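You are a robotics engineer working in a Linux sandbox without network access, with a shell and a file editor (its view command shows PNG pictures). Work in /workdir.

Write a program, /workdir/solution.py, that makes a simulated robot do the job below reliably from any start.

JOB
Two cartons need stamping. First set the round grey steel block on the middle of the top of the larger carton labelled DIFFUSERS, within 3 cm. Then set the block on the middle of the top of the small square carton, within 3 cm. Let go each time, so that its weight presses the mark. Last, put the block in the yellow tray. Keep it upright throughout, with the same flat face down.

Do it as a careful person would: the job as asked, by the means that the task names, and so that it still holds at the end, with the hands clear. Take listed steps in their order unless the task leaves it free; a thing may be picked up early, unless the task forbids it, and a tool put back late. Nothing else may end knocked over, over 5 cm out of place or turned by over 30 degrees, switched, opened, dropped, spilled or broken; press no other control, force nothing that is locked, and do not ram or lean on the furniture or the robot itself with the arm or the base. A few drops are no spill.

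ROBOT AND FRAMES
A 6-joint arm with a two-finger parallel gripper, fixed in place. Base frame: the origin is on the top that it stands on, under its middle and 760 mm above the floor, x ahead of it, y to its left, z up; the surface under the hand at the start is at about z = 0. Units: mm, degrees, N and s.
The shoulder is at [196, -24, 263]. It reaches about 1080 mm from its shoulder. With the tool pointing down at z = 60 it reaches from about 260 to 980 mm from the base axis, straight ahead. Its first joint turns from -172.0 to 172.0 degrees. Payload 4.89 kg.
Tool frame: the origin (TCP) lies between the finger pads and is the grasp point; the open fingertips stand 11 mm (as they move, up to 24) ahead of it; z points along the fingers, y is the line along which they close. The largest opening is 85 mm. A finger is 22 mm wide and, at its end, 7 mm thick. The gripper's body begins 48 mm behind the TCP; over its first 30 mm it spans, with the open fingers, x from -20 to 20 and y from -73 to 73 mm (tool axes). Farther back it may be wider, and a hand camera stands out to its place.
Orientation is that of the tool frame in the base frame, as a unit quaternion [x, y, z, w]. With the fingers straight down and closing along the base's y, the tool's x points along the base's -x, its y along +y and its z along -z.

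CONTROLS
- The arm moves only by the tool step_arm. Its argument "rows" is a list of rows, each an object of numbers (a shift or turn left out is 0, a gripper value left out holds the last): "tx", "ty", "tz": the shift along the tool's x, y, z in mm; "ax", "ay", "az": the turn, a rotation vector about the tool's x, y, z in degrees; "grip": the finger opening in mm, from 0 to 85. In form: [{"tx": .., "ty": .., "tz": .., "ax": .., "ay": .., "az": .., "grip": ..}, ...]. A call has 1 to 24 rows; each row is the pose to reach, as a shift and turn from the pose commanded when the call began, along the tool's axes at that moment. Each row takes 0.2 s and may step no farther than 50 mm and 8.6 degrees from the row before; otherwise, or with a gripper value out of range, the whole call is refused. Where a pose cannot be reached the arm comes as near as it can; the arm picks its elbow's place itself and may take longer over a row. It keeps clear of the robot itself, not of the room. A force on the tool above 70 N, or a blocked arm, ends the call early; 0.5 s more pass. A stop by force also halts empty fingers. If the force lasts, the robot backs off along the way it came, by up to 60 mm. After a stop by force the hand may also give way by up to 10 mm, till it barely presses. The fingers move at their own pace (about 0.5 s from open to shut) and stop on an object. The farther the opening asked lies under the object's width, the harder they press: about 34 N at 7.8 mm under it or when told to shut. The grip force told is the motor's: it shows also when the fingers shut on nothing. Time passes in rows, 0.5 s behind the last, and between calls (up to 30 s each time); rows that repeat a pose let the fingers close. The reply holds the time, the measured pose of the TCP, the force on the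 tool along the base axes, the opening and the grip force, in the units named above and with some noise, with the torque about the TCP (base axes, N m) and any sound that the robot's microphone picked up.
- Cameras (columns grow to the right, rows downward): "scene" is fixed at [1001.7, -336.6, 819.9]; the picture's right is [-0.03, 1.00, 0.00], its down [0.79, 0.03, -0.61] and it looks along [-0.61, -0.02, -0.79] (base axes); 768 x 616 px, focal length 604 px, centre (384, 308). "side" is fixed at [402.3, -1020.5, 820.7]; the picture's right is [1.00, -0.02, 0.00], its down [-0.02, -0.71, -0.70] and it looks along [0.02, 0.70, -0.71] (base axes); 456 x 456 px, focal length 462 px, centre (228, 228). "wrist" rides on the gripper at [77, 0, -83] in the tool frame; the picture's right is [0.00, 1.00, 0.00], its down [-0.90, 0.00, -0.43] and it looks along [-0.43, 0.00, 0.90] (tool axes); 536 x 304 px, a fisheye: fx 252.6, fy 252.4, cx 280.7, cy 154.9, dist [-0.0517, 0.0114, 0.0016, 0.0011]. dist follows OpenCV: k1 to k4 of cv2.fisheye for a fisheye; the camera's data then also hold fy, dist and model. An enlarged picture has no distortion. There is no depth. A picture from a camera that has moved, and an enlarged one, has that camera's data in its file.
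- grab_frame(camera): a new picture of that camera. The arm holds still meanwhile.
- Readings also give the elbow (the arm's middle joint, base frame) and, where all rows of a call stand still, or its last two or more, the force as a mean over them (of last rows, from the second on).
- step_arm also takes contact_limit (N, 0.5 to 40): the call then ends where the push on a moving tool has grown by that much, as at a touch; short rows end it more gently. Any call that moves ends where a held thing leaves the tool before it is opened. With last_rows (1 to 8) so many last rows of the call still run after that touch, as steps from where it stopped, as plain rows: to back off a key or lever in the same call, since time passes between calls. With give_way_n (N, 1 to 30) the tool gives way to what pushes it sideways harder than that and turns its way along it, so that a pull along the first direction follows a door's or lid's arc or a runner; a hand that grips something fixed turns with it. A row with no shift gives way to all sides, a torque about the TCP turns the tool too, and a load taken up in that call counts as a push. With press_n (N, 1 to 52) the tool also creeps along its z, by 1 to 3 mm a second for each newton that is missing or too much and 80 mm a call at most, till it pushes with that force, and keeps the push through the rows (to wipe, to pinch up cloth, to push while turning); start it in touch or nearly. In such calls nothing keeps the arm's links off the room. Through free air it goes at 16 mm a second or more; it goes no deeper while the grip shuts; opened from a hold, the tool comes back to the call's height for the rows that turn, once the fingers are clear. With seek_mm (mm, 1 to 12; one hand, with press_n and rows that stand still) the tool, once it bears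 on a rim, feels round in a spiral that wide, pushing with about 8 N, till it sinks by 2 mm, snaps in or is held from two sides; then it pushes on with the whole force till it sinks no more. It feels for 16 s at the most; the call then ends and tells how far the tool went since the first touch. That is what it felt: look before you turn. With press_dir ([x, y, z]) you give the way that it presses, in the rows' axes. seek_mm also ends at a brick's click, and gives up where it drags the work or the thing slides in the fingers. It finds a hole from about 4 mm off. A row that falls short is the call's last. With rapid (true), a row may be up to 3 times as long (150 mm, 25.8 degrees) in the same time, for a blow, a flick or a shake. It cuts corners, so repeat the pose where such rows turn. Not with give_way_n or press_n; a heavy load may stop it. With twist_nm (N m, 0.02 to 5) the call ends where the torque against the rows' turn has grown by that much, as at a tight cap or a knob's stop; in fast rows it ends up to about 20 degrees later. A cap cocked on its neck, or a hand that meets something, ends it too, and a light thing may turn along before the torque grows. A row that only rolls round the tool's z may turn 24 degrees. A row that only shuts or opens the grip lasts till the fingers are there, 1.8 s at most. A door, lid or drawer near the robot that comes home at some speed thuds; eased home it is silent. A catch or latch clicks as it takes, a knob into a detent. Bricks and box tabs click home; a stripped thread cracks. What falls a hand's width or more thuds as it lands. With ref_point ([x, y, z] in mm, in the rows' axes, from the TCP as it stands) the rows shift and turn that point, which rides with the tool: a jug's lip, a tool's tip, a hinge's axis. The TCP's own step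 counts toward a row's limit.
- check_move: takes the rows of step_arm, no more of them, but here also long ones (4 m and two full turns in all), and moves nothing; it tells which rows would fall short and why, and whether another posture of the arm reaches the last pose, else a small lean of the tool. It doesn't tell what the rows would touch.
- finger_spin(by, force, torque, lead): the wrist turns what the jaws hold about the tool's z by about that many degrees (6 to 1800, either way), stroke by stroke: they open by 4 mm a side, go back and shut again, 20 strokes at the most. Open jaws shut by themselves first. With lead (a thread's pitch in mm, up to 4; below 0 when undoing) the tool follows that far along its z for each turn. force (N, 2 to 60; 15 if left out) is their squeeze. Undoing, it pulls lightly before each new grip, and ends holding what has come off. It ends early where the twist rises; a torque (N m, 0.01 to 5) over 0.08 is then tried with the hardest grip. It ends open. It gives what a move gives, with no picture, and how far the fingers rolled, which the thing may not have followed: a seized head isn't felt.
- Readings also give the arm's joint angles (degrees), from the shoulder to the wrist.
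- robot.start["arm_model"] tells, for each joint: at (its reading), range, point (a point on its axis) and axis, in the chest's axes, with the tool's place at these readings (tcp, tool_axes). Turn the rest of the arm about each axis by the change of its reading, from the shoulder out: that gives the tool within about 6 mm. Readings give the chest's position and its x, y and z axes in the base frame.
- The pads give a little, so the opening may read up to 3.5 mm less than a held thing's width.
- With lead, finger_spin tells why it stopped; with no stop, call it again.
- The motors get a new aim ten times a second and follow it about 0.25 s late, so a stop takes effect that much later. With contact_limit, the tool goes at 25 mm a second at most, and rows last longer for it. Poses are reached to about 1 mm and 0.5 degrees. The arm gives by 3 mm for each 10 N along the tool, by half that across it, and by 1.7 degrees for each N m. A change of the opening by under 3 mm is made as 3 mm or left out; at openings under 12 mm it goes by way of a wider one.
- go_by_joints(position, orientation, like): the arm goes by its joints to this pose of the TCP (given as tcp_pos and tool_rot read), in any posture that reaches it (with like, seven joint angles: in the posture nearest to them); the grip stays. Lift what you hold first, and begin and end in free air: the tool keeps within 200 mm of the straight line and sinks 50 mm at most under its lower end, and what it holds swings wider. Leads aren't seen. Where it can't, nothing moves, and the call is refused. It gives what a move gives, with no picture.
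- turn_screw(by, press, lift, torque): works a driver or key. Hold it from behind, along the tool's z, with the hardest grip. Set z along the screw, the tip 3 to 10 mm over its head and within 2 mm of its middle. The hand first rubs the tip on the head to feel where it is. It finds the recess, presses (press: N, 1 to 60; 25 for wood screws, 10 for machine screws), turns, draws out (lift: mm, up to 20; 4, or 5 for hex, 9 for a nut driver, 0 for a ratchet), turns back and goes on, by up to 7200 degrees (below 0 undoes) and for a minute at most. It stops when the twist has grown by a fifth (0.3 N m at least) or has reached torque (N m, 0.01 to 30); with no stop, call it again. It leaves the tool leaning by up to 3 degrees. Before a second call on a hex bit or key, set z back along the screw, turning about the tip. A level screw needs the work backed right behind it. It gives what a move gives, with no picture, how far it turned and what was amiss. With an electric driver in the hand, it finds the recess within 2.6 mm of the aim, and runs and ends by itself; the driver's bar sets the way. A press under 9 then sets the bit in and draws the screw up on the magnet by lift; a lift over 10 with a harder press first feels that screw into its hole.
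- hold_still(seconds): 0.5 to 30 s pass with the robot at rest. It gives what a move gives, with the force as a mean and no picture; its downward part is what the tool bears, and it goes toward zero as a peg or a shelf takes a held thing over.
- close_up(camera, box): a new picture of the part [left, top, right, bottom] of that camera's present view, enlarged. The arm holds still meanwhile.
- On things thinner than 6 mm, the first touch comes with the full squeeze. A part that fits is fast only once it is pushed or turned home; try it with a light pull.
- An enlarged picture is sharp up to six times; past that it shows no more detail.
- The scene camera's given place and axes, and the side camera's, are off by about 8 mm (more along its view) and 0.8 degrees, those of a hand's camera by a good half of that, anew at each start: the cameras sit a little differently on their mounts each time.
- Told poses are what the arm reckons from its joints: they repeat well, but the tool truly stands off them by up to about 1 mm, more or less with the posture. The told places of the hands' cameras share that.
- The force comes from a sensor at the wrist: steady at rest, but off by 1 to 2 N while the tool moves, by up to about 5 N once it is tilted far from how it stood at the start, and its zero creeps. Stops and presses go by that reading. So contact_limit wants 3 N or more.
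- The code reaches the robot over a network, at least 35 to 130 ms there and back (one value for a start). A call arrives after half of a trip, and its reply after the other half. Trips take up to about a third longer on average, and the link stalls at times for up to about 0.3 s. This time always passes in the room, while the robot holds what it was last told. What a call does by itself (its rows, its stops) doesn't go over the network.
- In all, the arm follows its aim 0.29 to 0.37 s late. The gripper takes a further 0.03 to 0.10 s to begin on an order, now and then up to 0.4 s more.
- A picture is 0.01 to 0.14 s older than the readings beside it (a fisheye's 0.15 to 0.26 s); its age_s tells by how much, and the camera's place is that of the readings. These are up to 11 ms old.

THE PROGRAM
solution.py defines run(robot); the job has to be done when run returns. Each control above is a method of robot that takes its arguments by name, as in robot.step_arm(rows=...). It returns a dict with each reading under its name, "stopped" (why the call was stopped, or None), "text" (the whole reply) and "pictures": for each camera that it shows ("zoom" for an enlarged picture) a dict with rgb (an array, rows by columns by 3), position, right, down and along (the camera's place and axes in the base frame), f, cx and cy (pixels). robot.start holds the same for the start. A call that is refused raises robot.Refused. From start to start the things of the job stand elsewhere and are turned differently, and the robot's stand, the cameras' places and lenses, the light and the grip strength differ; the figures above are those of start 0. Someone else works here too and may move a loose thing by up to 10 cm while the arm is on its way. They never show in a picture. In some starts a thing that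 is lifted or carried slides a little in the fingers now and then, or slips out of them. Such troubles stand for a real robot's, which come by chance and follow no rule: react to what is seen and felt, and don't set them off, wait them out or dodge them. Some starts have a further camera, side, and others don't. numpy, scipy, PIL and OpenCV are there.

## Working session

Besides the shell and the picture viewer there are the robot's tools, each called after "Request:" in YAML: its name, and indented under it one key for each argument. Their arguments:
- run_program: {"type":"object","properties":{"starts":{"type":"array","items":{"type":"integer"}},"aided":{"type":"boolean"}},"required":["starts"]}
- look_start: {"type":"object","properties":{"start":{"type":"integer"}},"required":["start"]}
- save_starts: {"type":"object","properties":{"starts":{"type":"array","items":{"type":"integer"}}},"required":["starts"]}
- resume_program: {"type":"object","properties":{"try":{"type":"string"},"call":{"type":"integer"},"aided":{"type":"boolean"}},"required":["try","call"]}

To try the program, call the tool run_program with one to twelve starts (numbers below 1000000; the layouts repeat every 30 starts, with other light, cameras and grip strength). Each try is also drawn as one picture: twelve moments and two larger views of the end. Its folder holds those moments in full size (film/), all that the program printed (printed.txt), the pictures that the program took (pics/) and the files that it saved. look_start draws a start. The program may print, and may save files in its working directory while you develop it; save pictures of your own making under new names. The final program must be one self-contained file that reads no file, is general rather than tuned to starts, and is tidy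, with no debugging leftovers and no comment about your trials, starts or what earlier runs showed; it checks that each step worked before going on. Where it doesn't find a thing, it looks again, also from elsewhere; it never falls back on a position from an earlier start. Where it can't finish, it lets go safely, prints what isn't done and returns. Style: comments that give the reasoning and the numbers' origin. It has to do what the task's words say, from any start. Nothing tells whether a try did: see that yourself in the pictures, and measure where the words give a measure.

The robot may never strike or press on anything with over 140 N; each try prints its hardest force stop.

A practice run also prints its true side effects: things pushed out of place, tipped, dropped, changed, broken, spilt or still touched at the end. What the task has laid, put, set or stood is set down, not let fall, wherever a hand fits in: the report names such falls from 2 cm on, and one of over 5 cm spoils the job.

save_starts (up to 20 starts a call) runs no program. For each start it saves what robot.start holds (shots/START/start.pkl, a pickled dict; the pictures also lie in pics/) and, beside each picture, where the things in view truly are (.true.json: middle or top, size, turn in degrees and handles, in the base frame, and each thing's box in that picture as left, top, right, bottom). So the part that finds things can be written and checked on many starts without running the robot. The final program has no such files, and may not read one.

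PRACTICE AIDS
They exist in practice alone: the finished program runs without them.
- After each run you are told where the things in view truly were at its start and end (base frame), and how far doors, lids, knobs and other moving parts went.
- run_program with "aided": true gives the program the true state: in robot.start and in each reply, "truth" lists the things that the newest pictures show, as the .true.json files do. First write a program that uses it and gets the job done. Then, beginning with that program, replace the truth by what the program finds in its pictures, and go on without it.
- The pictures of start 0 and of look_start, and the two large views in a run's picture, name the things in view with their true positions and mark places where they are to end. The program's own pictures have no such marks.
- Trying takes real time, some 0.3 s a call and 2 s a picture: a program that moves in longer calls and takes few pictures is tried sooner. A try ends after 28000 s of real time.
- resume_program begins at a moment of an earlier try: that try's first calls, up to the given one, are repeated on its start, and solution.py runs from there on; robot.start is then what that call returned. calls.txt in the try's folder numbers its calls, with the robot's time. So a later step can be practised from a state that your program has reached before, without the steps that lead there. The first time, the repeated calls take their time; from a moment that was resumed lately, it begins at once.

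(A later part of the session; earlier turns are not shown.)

View /workdir/view/scene0.jpg

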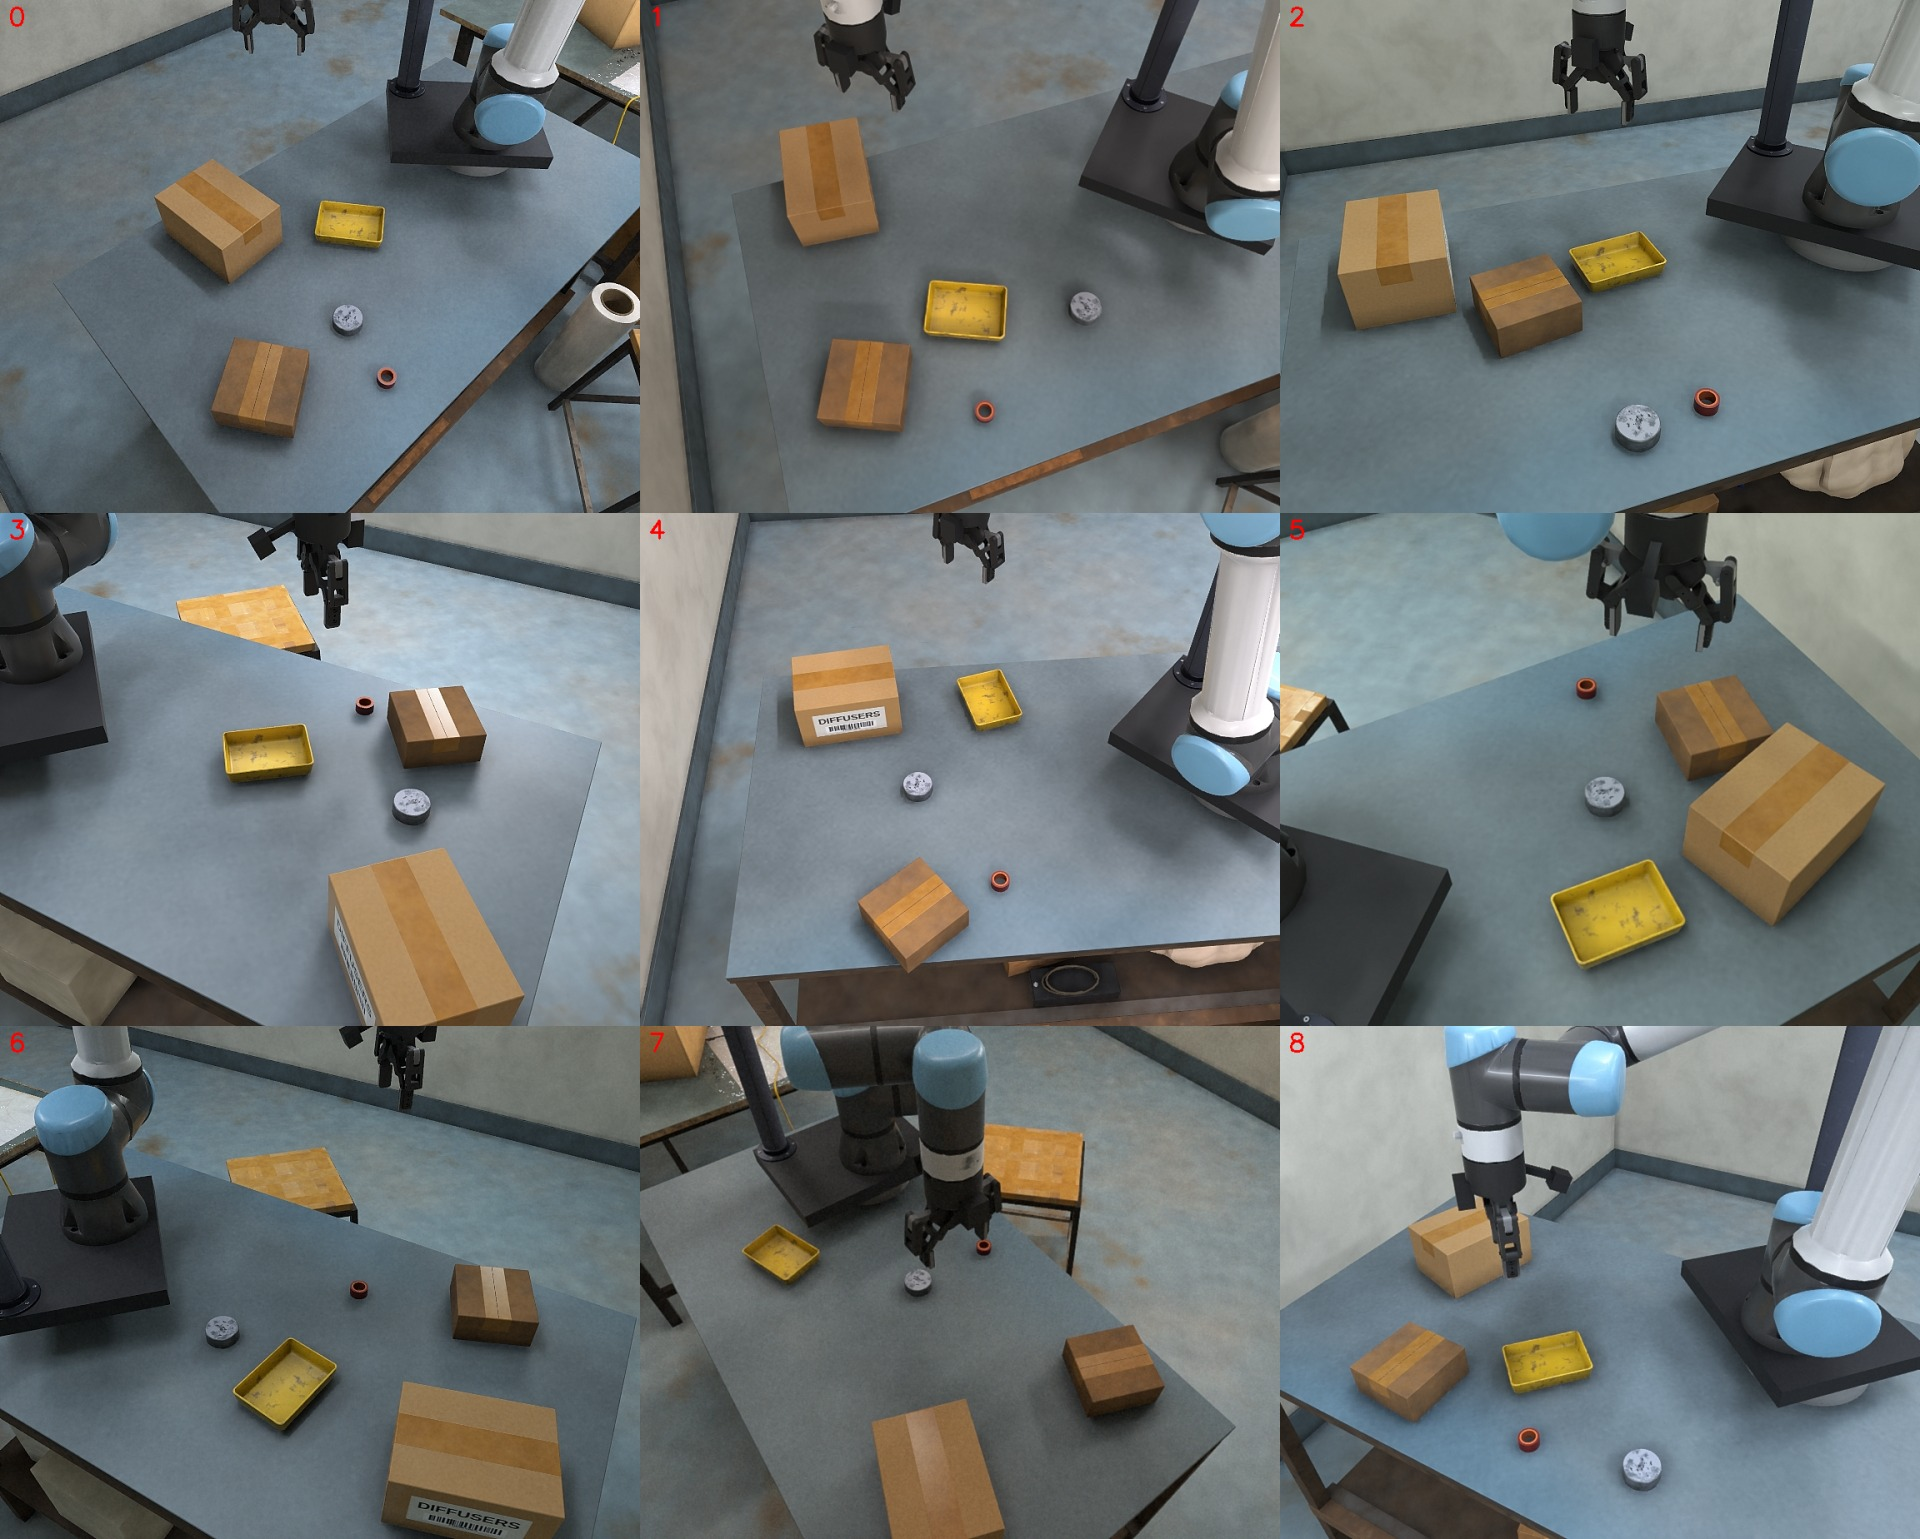

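View /workdir/view/scene9.jpg

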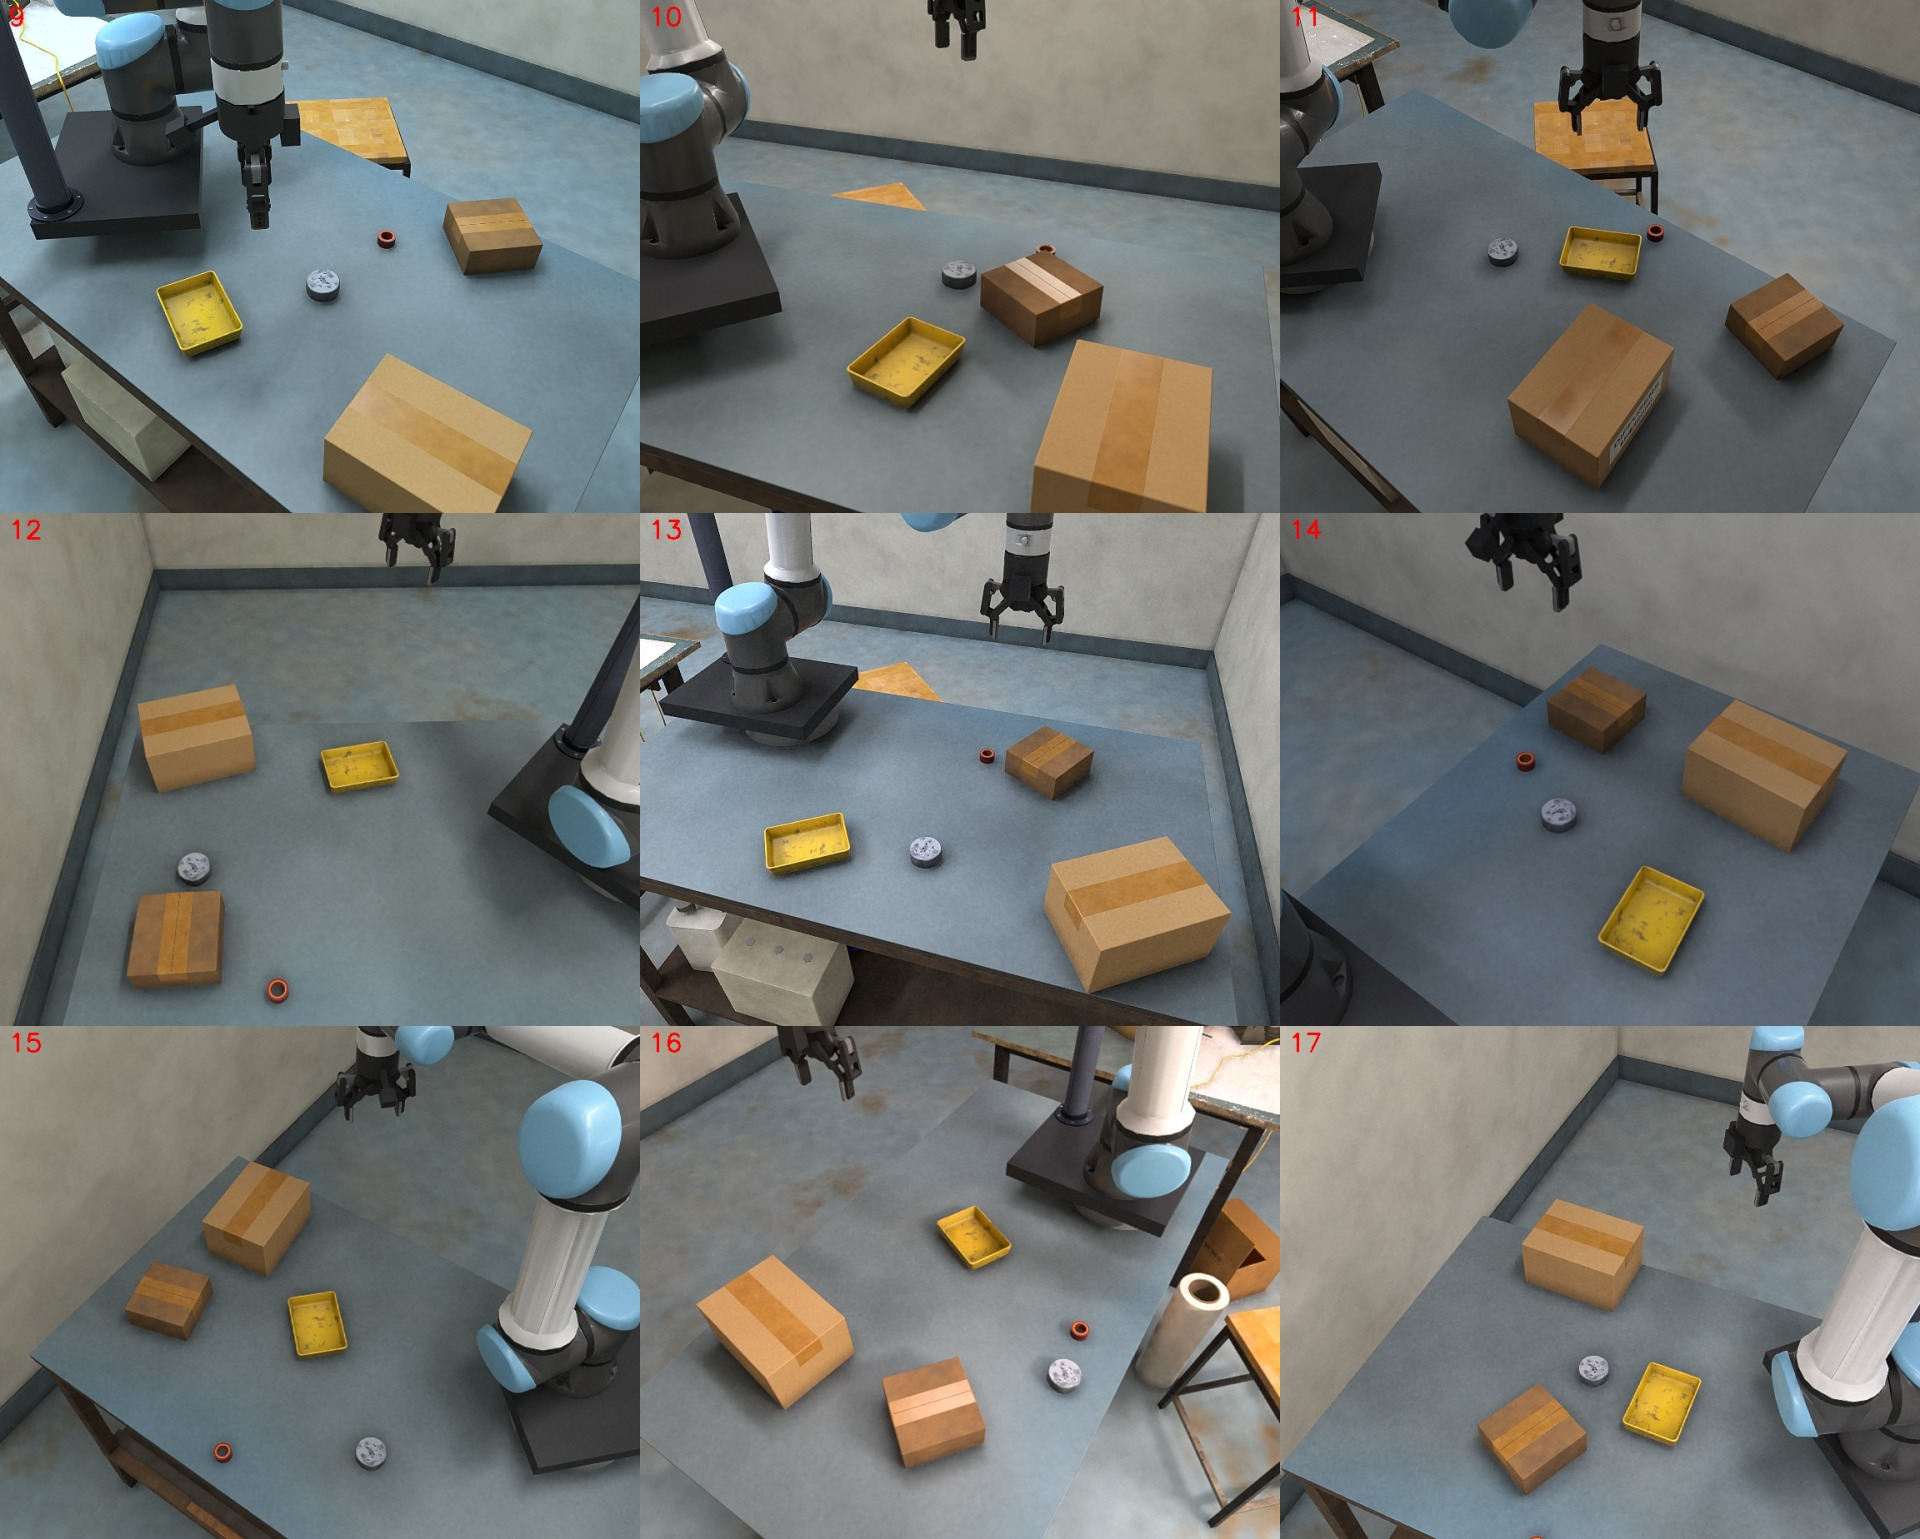

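View /workdir/view/scene18.jpg

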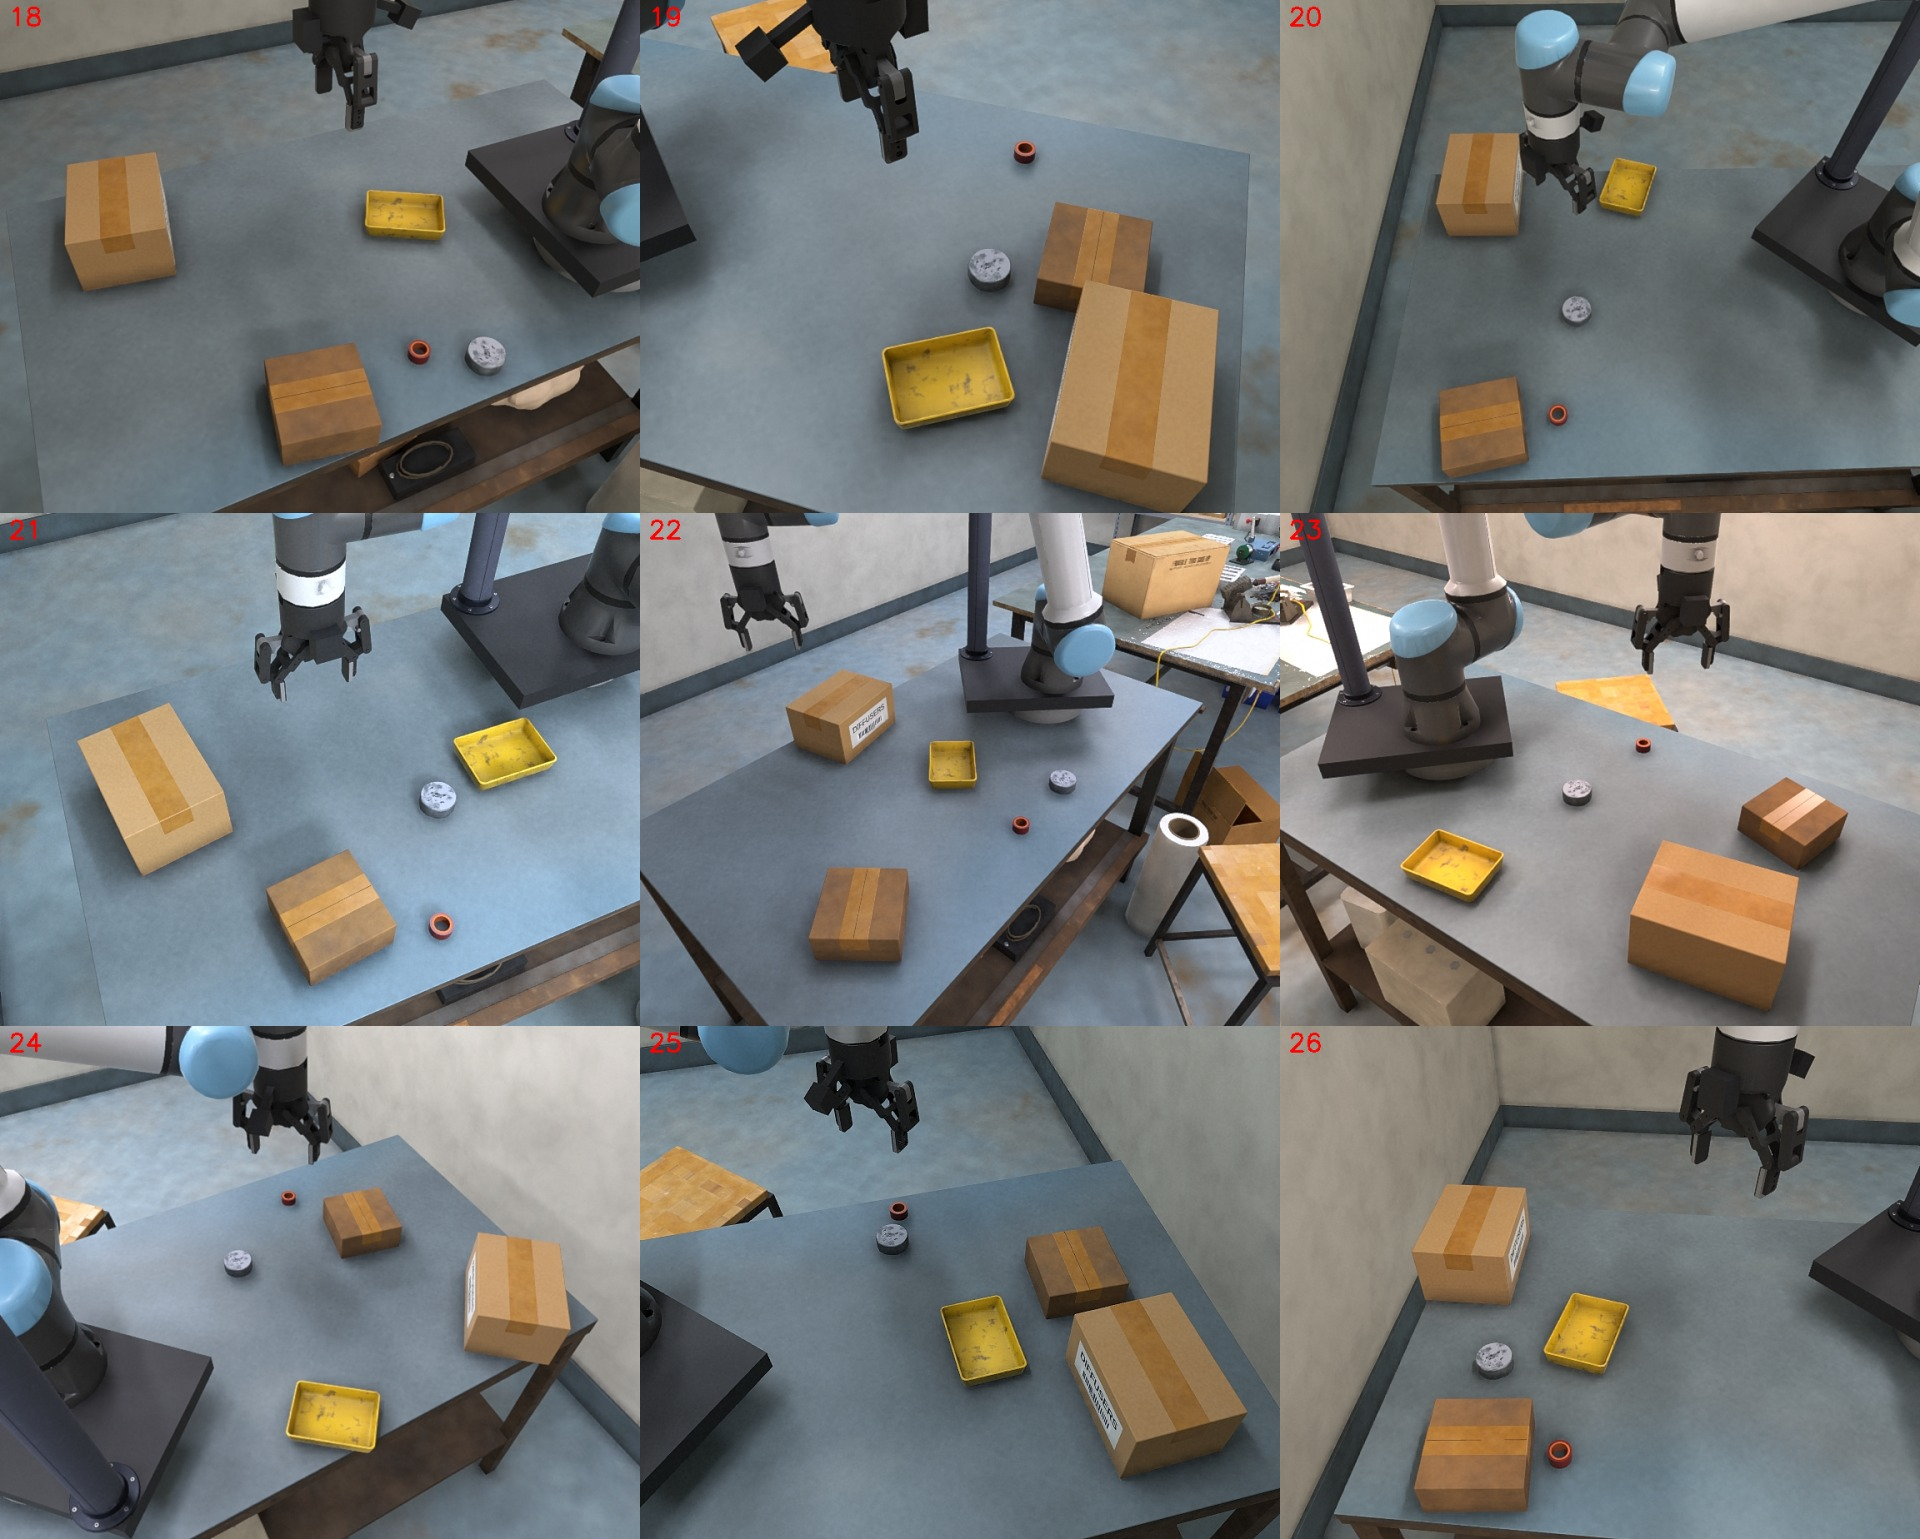

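View /workdir/view/wrist0.jpg

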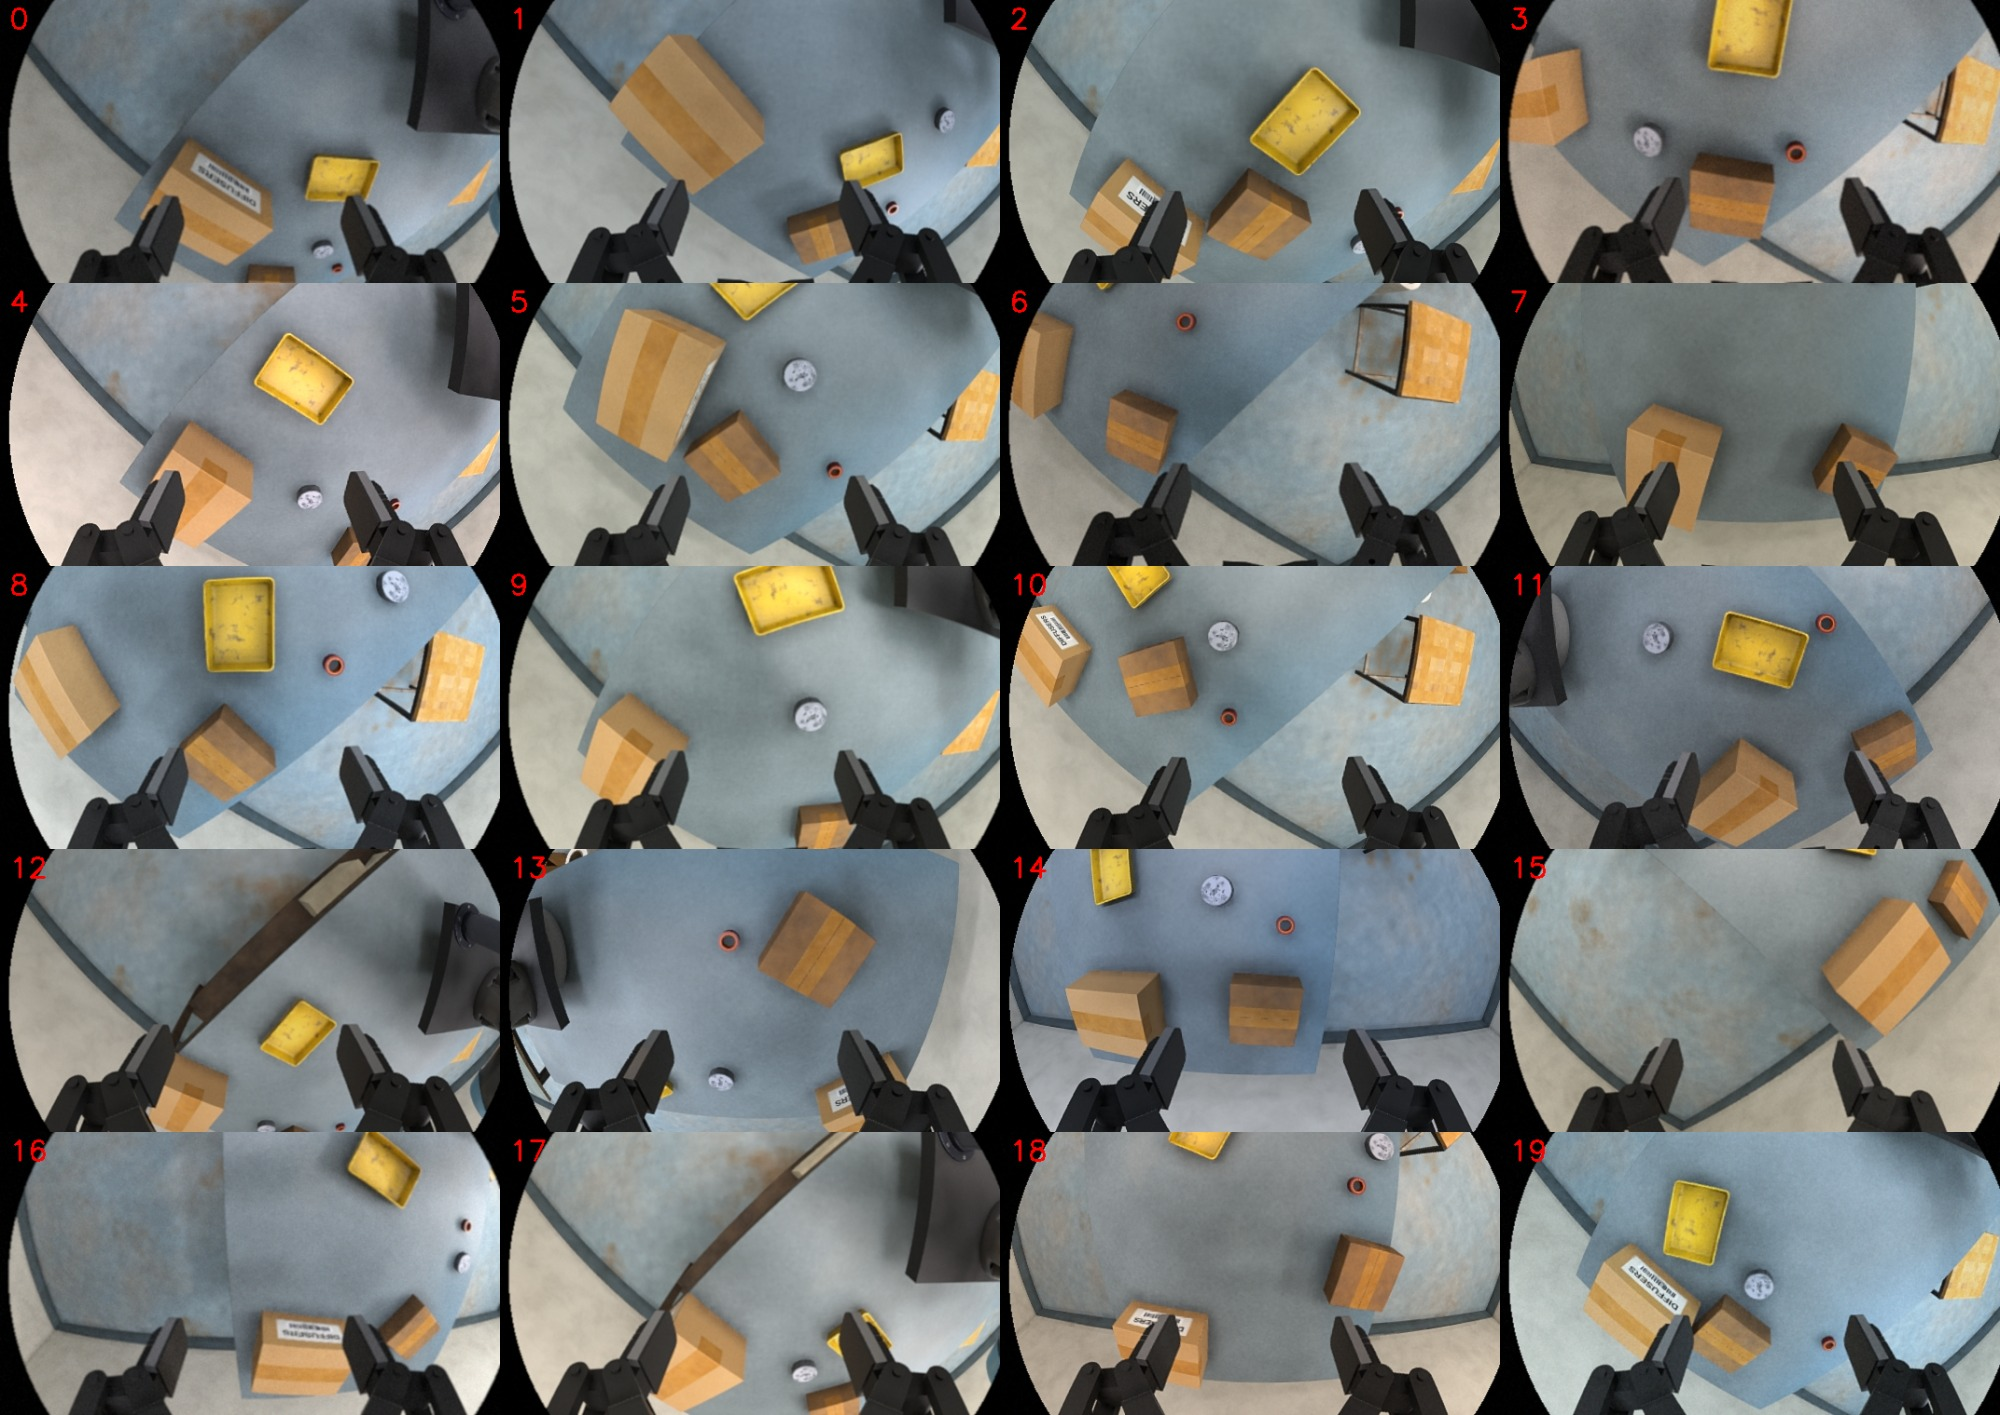

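View /workdir/view/side0.jpg

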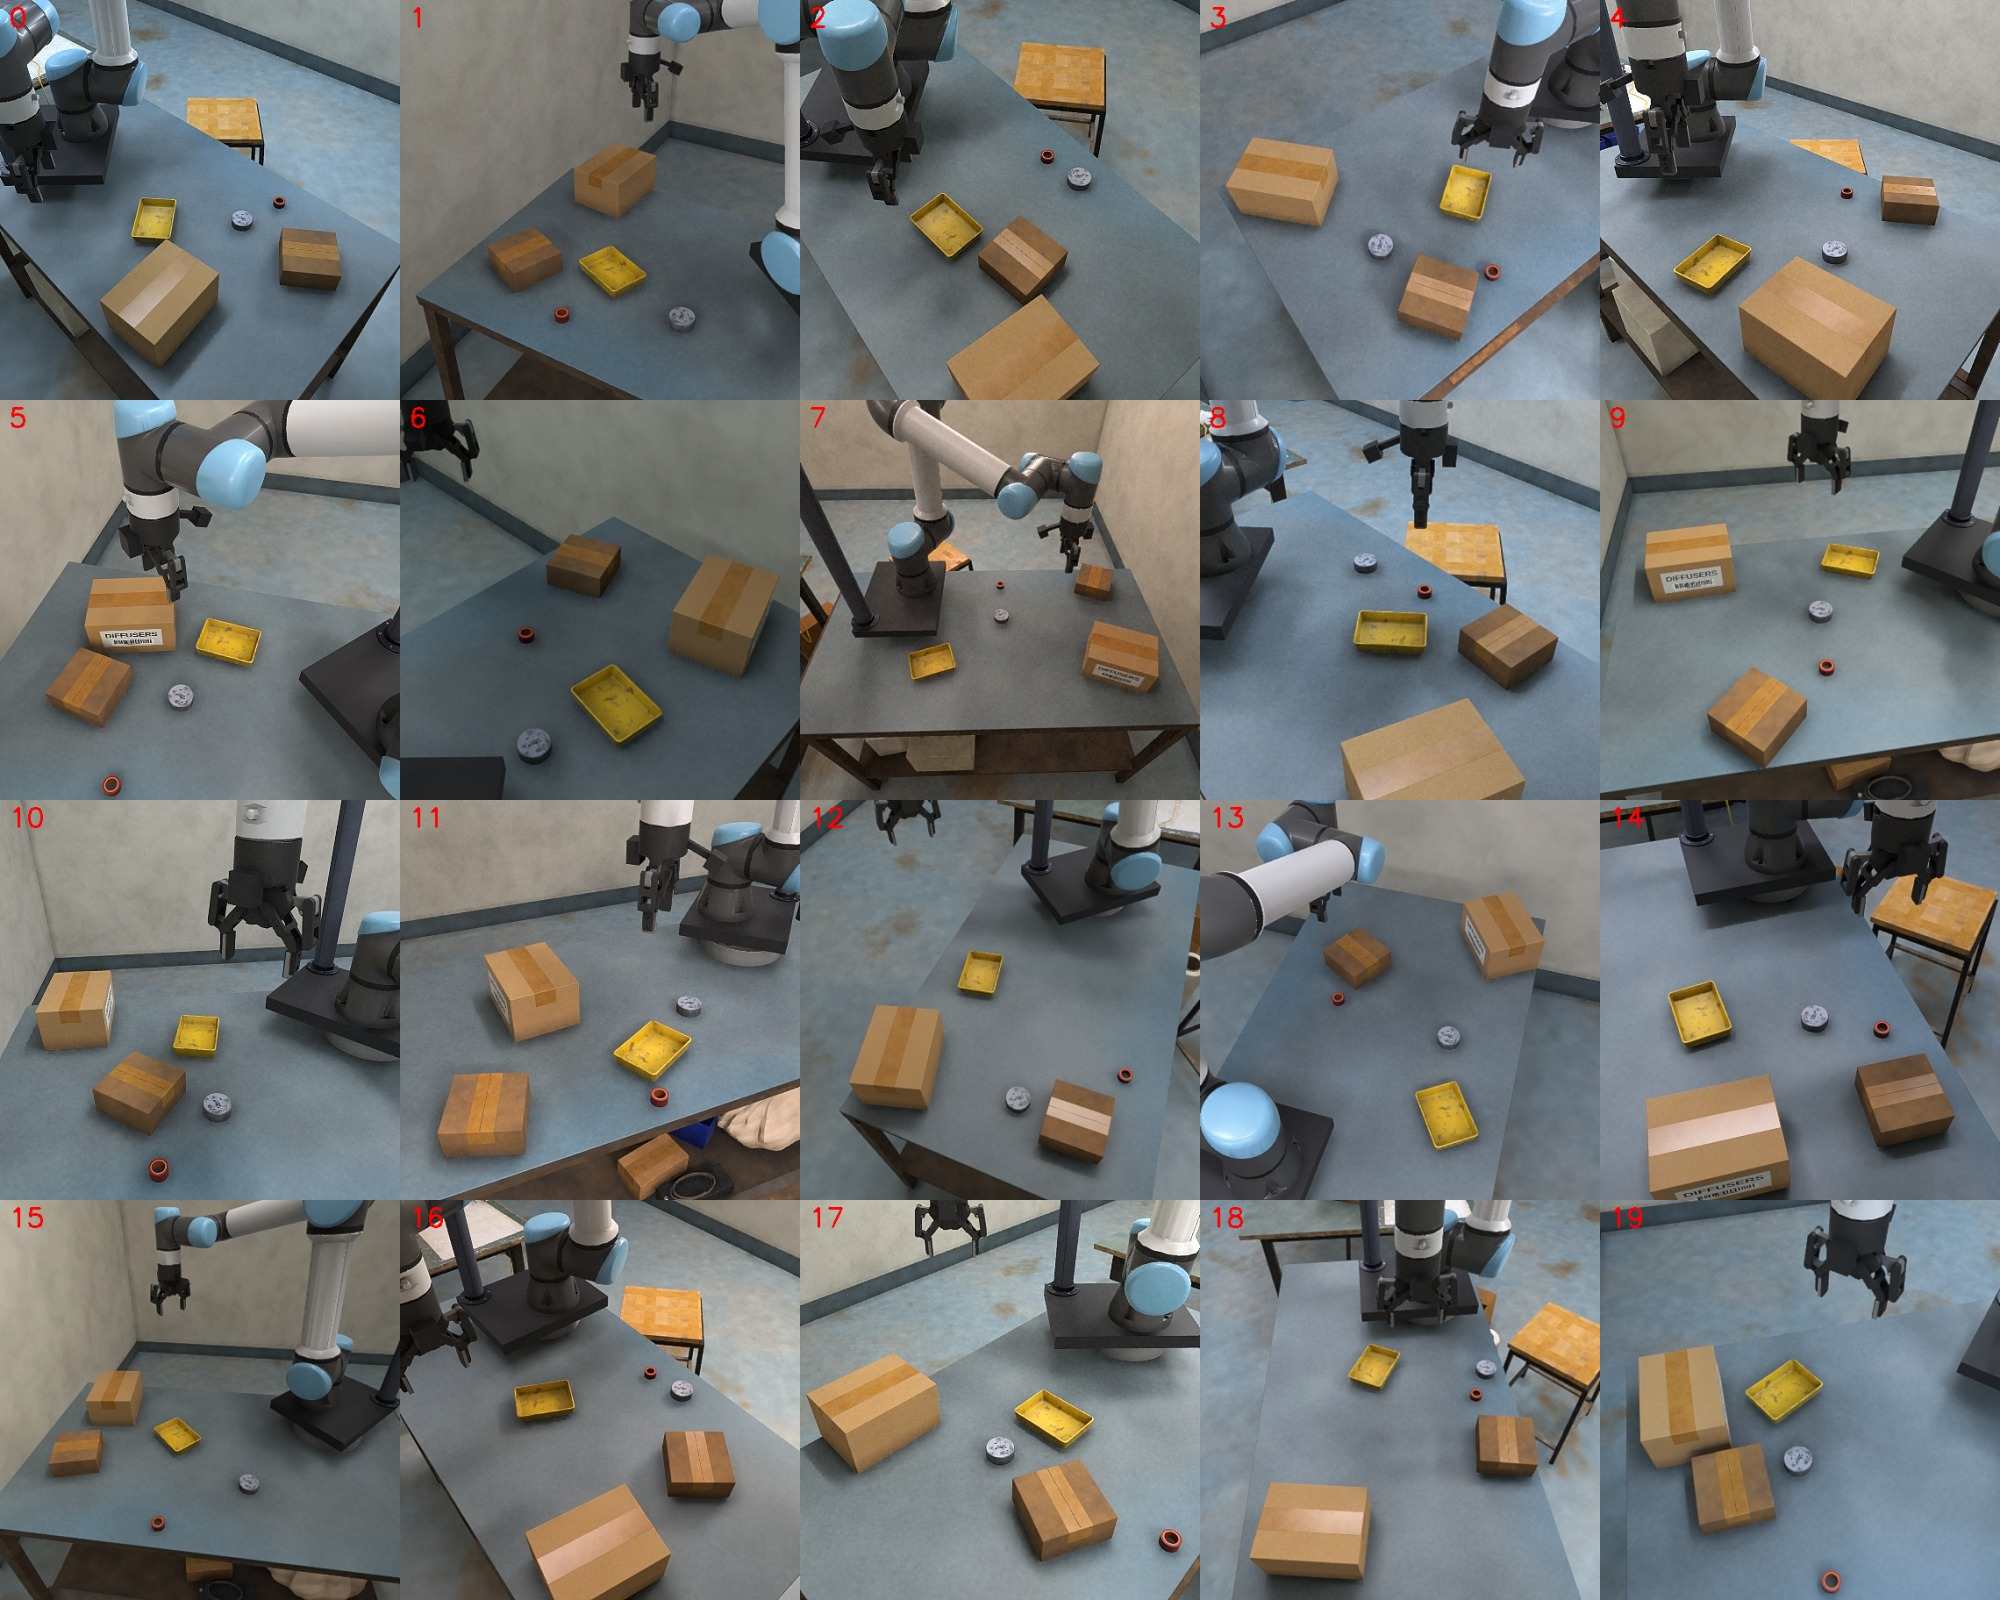

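```bash
cd /workdir; cat > solution.py <<'E'
import numpy as np, pickle, math
from scipy.spatial.transform import Rotation as Rot
AX=np.array([60.,0.])
def wrap(a): return (a+180)%360-180
def azim(p): return math.degrees(math.atan2(p[1]-AX[1],p[0]-AX[0]))
def down(yaw): return Rot.from_euler('z',yaw,degrees=True)*Rot.from_quat([0,1,0,0])
class A:
    def __init__(s,robot):
        s.r=robot; s.last=robot.start; s.T={}; s.log=[]; s.note(robot.start,'start')
    def note(s,rep,tag):
        s.last=rep if 'tcp_pos' in rep else s.last
        for t in rep.get('truth',[]) or []: s.T[t['name']]=t
        print(tag,{k:rep.get(k) for k in ('clock','tcp_pos','contact_force','ft_torque','width','finger_force','stopped')},list(rep.get('pictures',{})))
        if rep.get('pictures'): s.log.append((tag,dict(rep)))
        return rep
    @property
    def p(s): return np.array(s.last['tcp_pos'],float)
    @property
    def R(s): return Rot.from_quat(s.last['tool_rot'])
    @property
    def yaw(s):
        x=s.R.apply([-1,0,0]); return math.degrees(math.atan2(x[1],x[0]))
    def run(s,poses,tag,grip=None,**kw):
        for i in range(0,len(poses),24):
            rows=[]
            for p,y in poses[i:i+24]:
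                t=s.R.inv().apply(p-s.p); a=(s.R.inv()*down(y)).as_rotvec(degrees=True)
                row=dict(zip(('tx','ty','tz','ax','ay','az'),map(float,[*t,*a])))
                if grip is not None: row['grip']=grip
                rows.append(row)
            rep=s.note(s.r.step_arm(rows=rows,**kw),tag)
            if rep['stopped']: break
        return rep
    def go(s,p,yaw,tag='go',step=35,**kw):
        p=np.array(p,float); p0=s.p
        a0,a1=azim(p0),azim(p); r0,r1=np.hypot(*(p0[:2]-AX)),np.hypot(*(p[:2]-AX))
        y0,y1=wrap(s.yaw-a0),wrap(yaw-a1)
        L=math.sqrt((r1-r0)**2+(math.radians(a1-a0)*max(r0,r1))**2+(p[2]-p0[2])**2)
        n=max(1,math.ceil(L/step),math.ceil(abs(a1+y1-a0-y0)/7.5))
        P=[]
        for t in np.arange(1,n+1)/n:
            a=a0+t*(a1-a0); r=r0+t*(r1-r0)
            P.append((np.array([AX[0]+r*math.cos(math.radians(a)),r*math.sin(math.radians(a)),p0[2]+t*(p[2]-p0[2])]),a+y0+t*(y1-y0)))
        return s.run(P,tag,**kw)
    def look(s,tag,cams=('wrist',)):
        for c in cams: s.note(s.r.grab_frame(camera=c),tag+' '+c)
    def grip(s,w):
        return s.note(s.r.step_arm(rows=[{'grip':w}]),'grip')
def run(robot):
    a=A(robot)
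    try:
        def xy(n): return a.T[n]['centre'][:2]
        B='steel bench block'; z=0
        for name,top in (('stock box',110),('small cardboard box',60),('yellow parts tray',3)):
            yaw=azim(xy(B))
            a.go([*xy(B),max(200,z+150)],yaw); a.look('high')
            a.go([*xy(B),z+85],yaw); a.look('low')
            a.go([*xy(B),z+85],yaw)
            a.go([*xy(B),z+23],yaw,step=15,contact_limit=10); a.look('at')
            print(a.last['text'])
            a.grip(0); a.look('gripped',('wrist','scene'))
            a.go([*xy(B),190],yaw,step=25); a.note(robot.hold_still(seconds=0.5),'hold')
            yaw=azim(xy(name))
            if top==3: yaw=yaw+(a.T[name]['yaw']+90-yaw+90)%180-90
            a.go([*xy(name),top+130],yaw); a.look('over')
            a.go([*xy(name),top+70],yaw); a.look('over2')
            a.go([*xy(name),top+35],yaw,step=20)
            r=a.go([*xy(name),top+15],yaw,step=4,contact_limit=4); print(r['text'])
            a.note(robot.hold_still(seconds=0.5),'hold')
            r=a.grip(75); print(r['text'])
            a.go([*a.p[:2],200],yaw,step=25,grip=75); a.grip(85); a.look('after',('wrist','scene'))
            z=top
    finally:
        pickle.dump(a.log,open('log.pkl','wb'))
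E
```

```text
(no output)
```

Request:
run_program:
  starts: [0]
  aided: true

```text
start 0: the program ran to its end; ended at 75 s after 72 calls; force stops 0; side effects: none; picture: runs/003_start0/film.png
truly, at the start (base frame, mm): steel bench block middle [522.0, -304.0, 11.0], turned 78.0 degrees; stock box middle [326.0, -566.0, 55.0], turned -129.0 degrees; small cardboard box middle [667.0, -443.0, 30.0], turned -8.0 degrees; yellow parts tray middle [290.0, -301.0, 14.0], turned 84.0 degrees
truly, at the end (base frame, mm): steel bench block middle [291.0, -301.0, 15.0], turned 108.0 degrees; stock box middle [326.0, -567.0, 55.0], turned -129.0 degrees; small cardboard box middle [667.0, -443.0, 30.0], turned -8.0 degrees; yellow parts tray middle [290.0, -301.0, 14.0], turned 84.0 degrees; insulating tape roll middle [632.0, -236.0, 9.0], turned 135.0 degrees
force': [0.4, -0.3, -3.7], 'ft_torque': [0.04, 0.05, 0.02], 'width': 56.0, 'finger_force': 33.4, 'stopped': None} []
go {'clock': 69.3, 'tcp_pos': [290.2, -301.3, 29.6], 'contact_force': [0.0, -0.8, -2.8], 'ft_torque': [0.02, -0.02, 0.0], 'width': 56.0, 'finger_force': 33.1, 'stopped': "stopped in row 4: the force on the tool changed by as much as was asked; the commanded pose now lies on the row's line, as far along as the tool got"} []
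clock: 69.3
tcp_pos: [290.2, -301.3, 29.6]
tool_rot: [0.053, 0.999, 0.001, -0.001]
contact_force: [0.0, -0.8, -2.8]
ft_torque: [0.02, -0.02, 0.0]
width: 56.0
finger_force: 33.1
joint angles: [-73.3, 23.1, 0.0, 143.9, 166.9, 90.0, -67.2]
elbow: [115.1, -158.1, 654.1]
joints allow a turn about the tool's z of: [240.0, -100.0]
chest position: [0.1, -0.1, 263.1]
chest axes: [[1.0, 0.0, 0.0], [0.0, 1.0, 0.0], [0.0, 0.0, 1.0]]
stopped in row 4: the force on the tool changed by as much as was asked; the commanded pose now lies on the row's line, as far along as the tool got
hold {'clock': 70.3, 'tcp_pos': [290.2, -301.3, 29.6], 'contact_force': [-0.1, -0.5, -2.5], 'ft_torque': [0.03, -0.01, 0.01], 'width': 56.0, 'finger_force': 33.2, 'stopped': None} []
grip {'clock': 71.5, 'tcp_pos': [290.2, -301.3, 29.6], 'contact_force': [0.0, -0.7, 0.5], 'ft_torque': [0.09, -0.02, 0.0], 'width': 75.5, 'finger_force': 0.0, 'stopped': None} []
clock: 71.5
tcp_pos: [290.2, -301.3, 29.6]
tool_rot: [0.053, 0.999, 0.001, 0.0]
contact_force: [0.0, -0.7, 0.5]
mean force: [-0.02, -0.43, -0.32]
ft_torque: [0.09, -0.02, 0.0]
width: 75.5
finger_force: 0.0
joint angles: [-73.3, 23.1, 0.0, 143.9, 166.9, 90.0, -67.2]
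elbow: [115.1, -158.1, 654.1]
joints allow a turn about the tool's z of: [240.0, -100.0]
chest position: [0.1, -0.1, 263.1]
chest axes: [[1.0, 0.0, 0.0], [0.0, 1.0, 0.0], [0.0, 0.0, 1.0]]
go {'clock': 73.6, 'tcp_pos': [289.5, -300.6, 199.7], 'contact_force': [-0.1, -0.3, -0.3], 'ft_torque': [0.03, -0.04, -0.01], 'width': 75.5, 'finger_force': 0.1, 'stopped': None} []
grip {'clock': 74.8, 'tcp_pos': [289.5, -300.7, 199.6], 'contact_force': [-0.1, -0.4, -0.1], 'ft_torque': [0.05, -0.02, -0.01], 'width': 85.1, 'finger_force': 0.1, 'stopped': None} []
after wrist {'clock': None, 'tcp_pos': None, 'contact_force': None, 'ft_torque': None, 'width': None, 'finger_force': None, 'stopped': None} ['wrist']
after scene {'clock': None, 'tcp_pos': None, 'contact_force': None, 'ft_torque': None, 'width': None, 'finger_force': None, 'stopped': None} ['scene']
```

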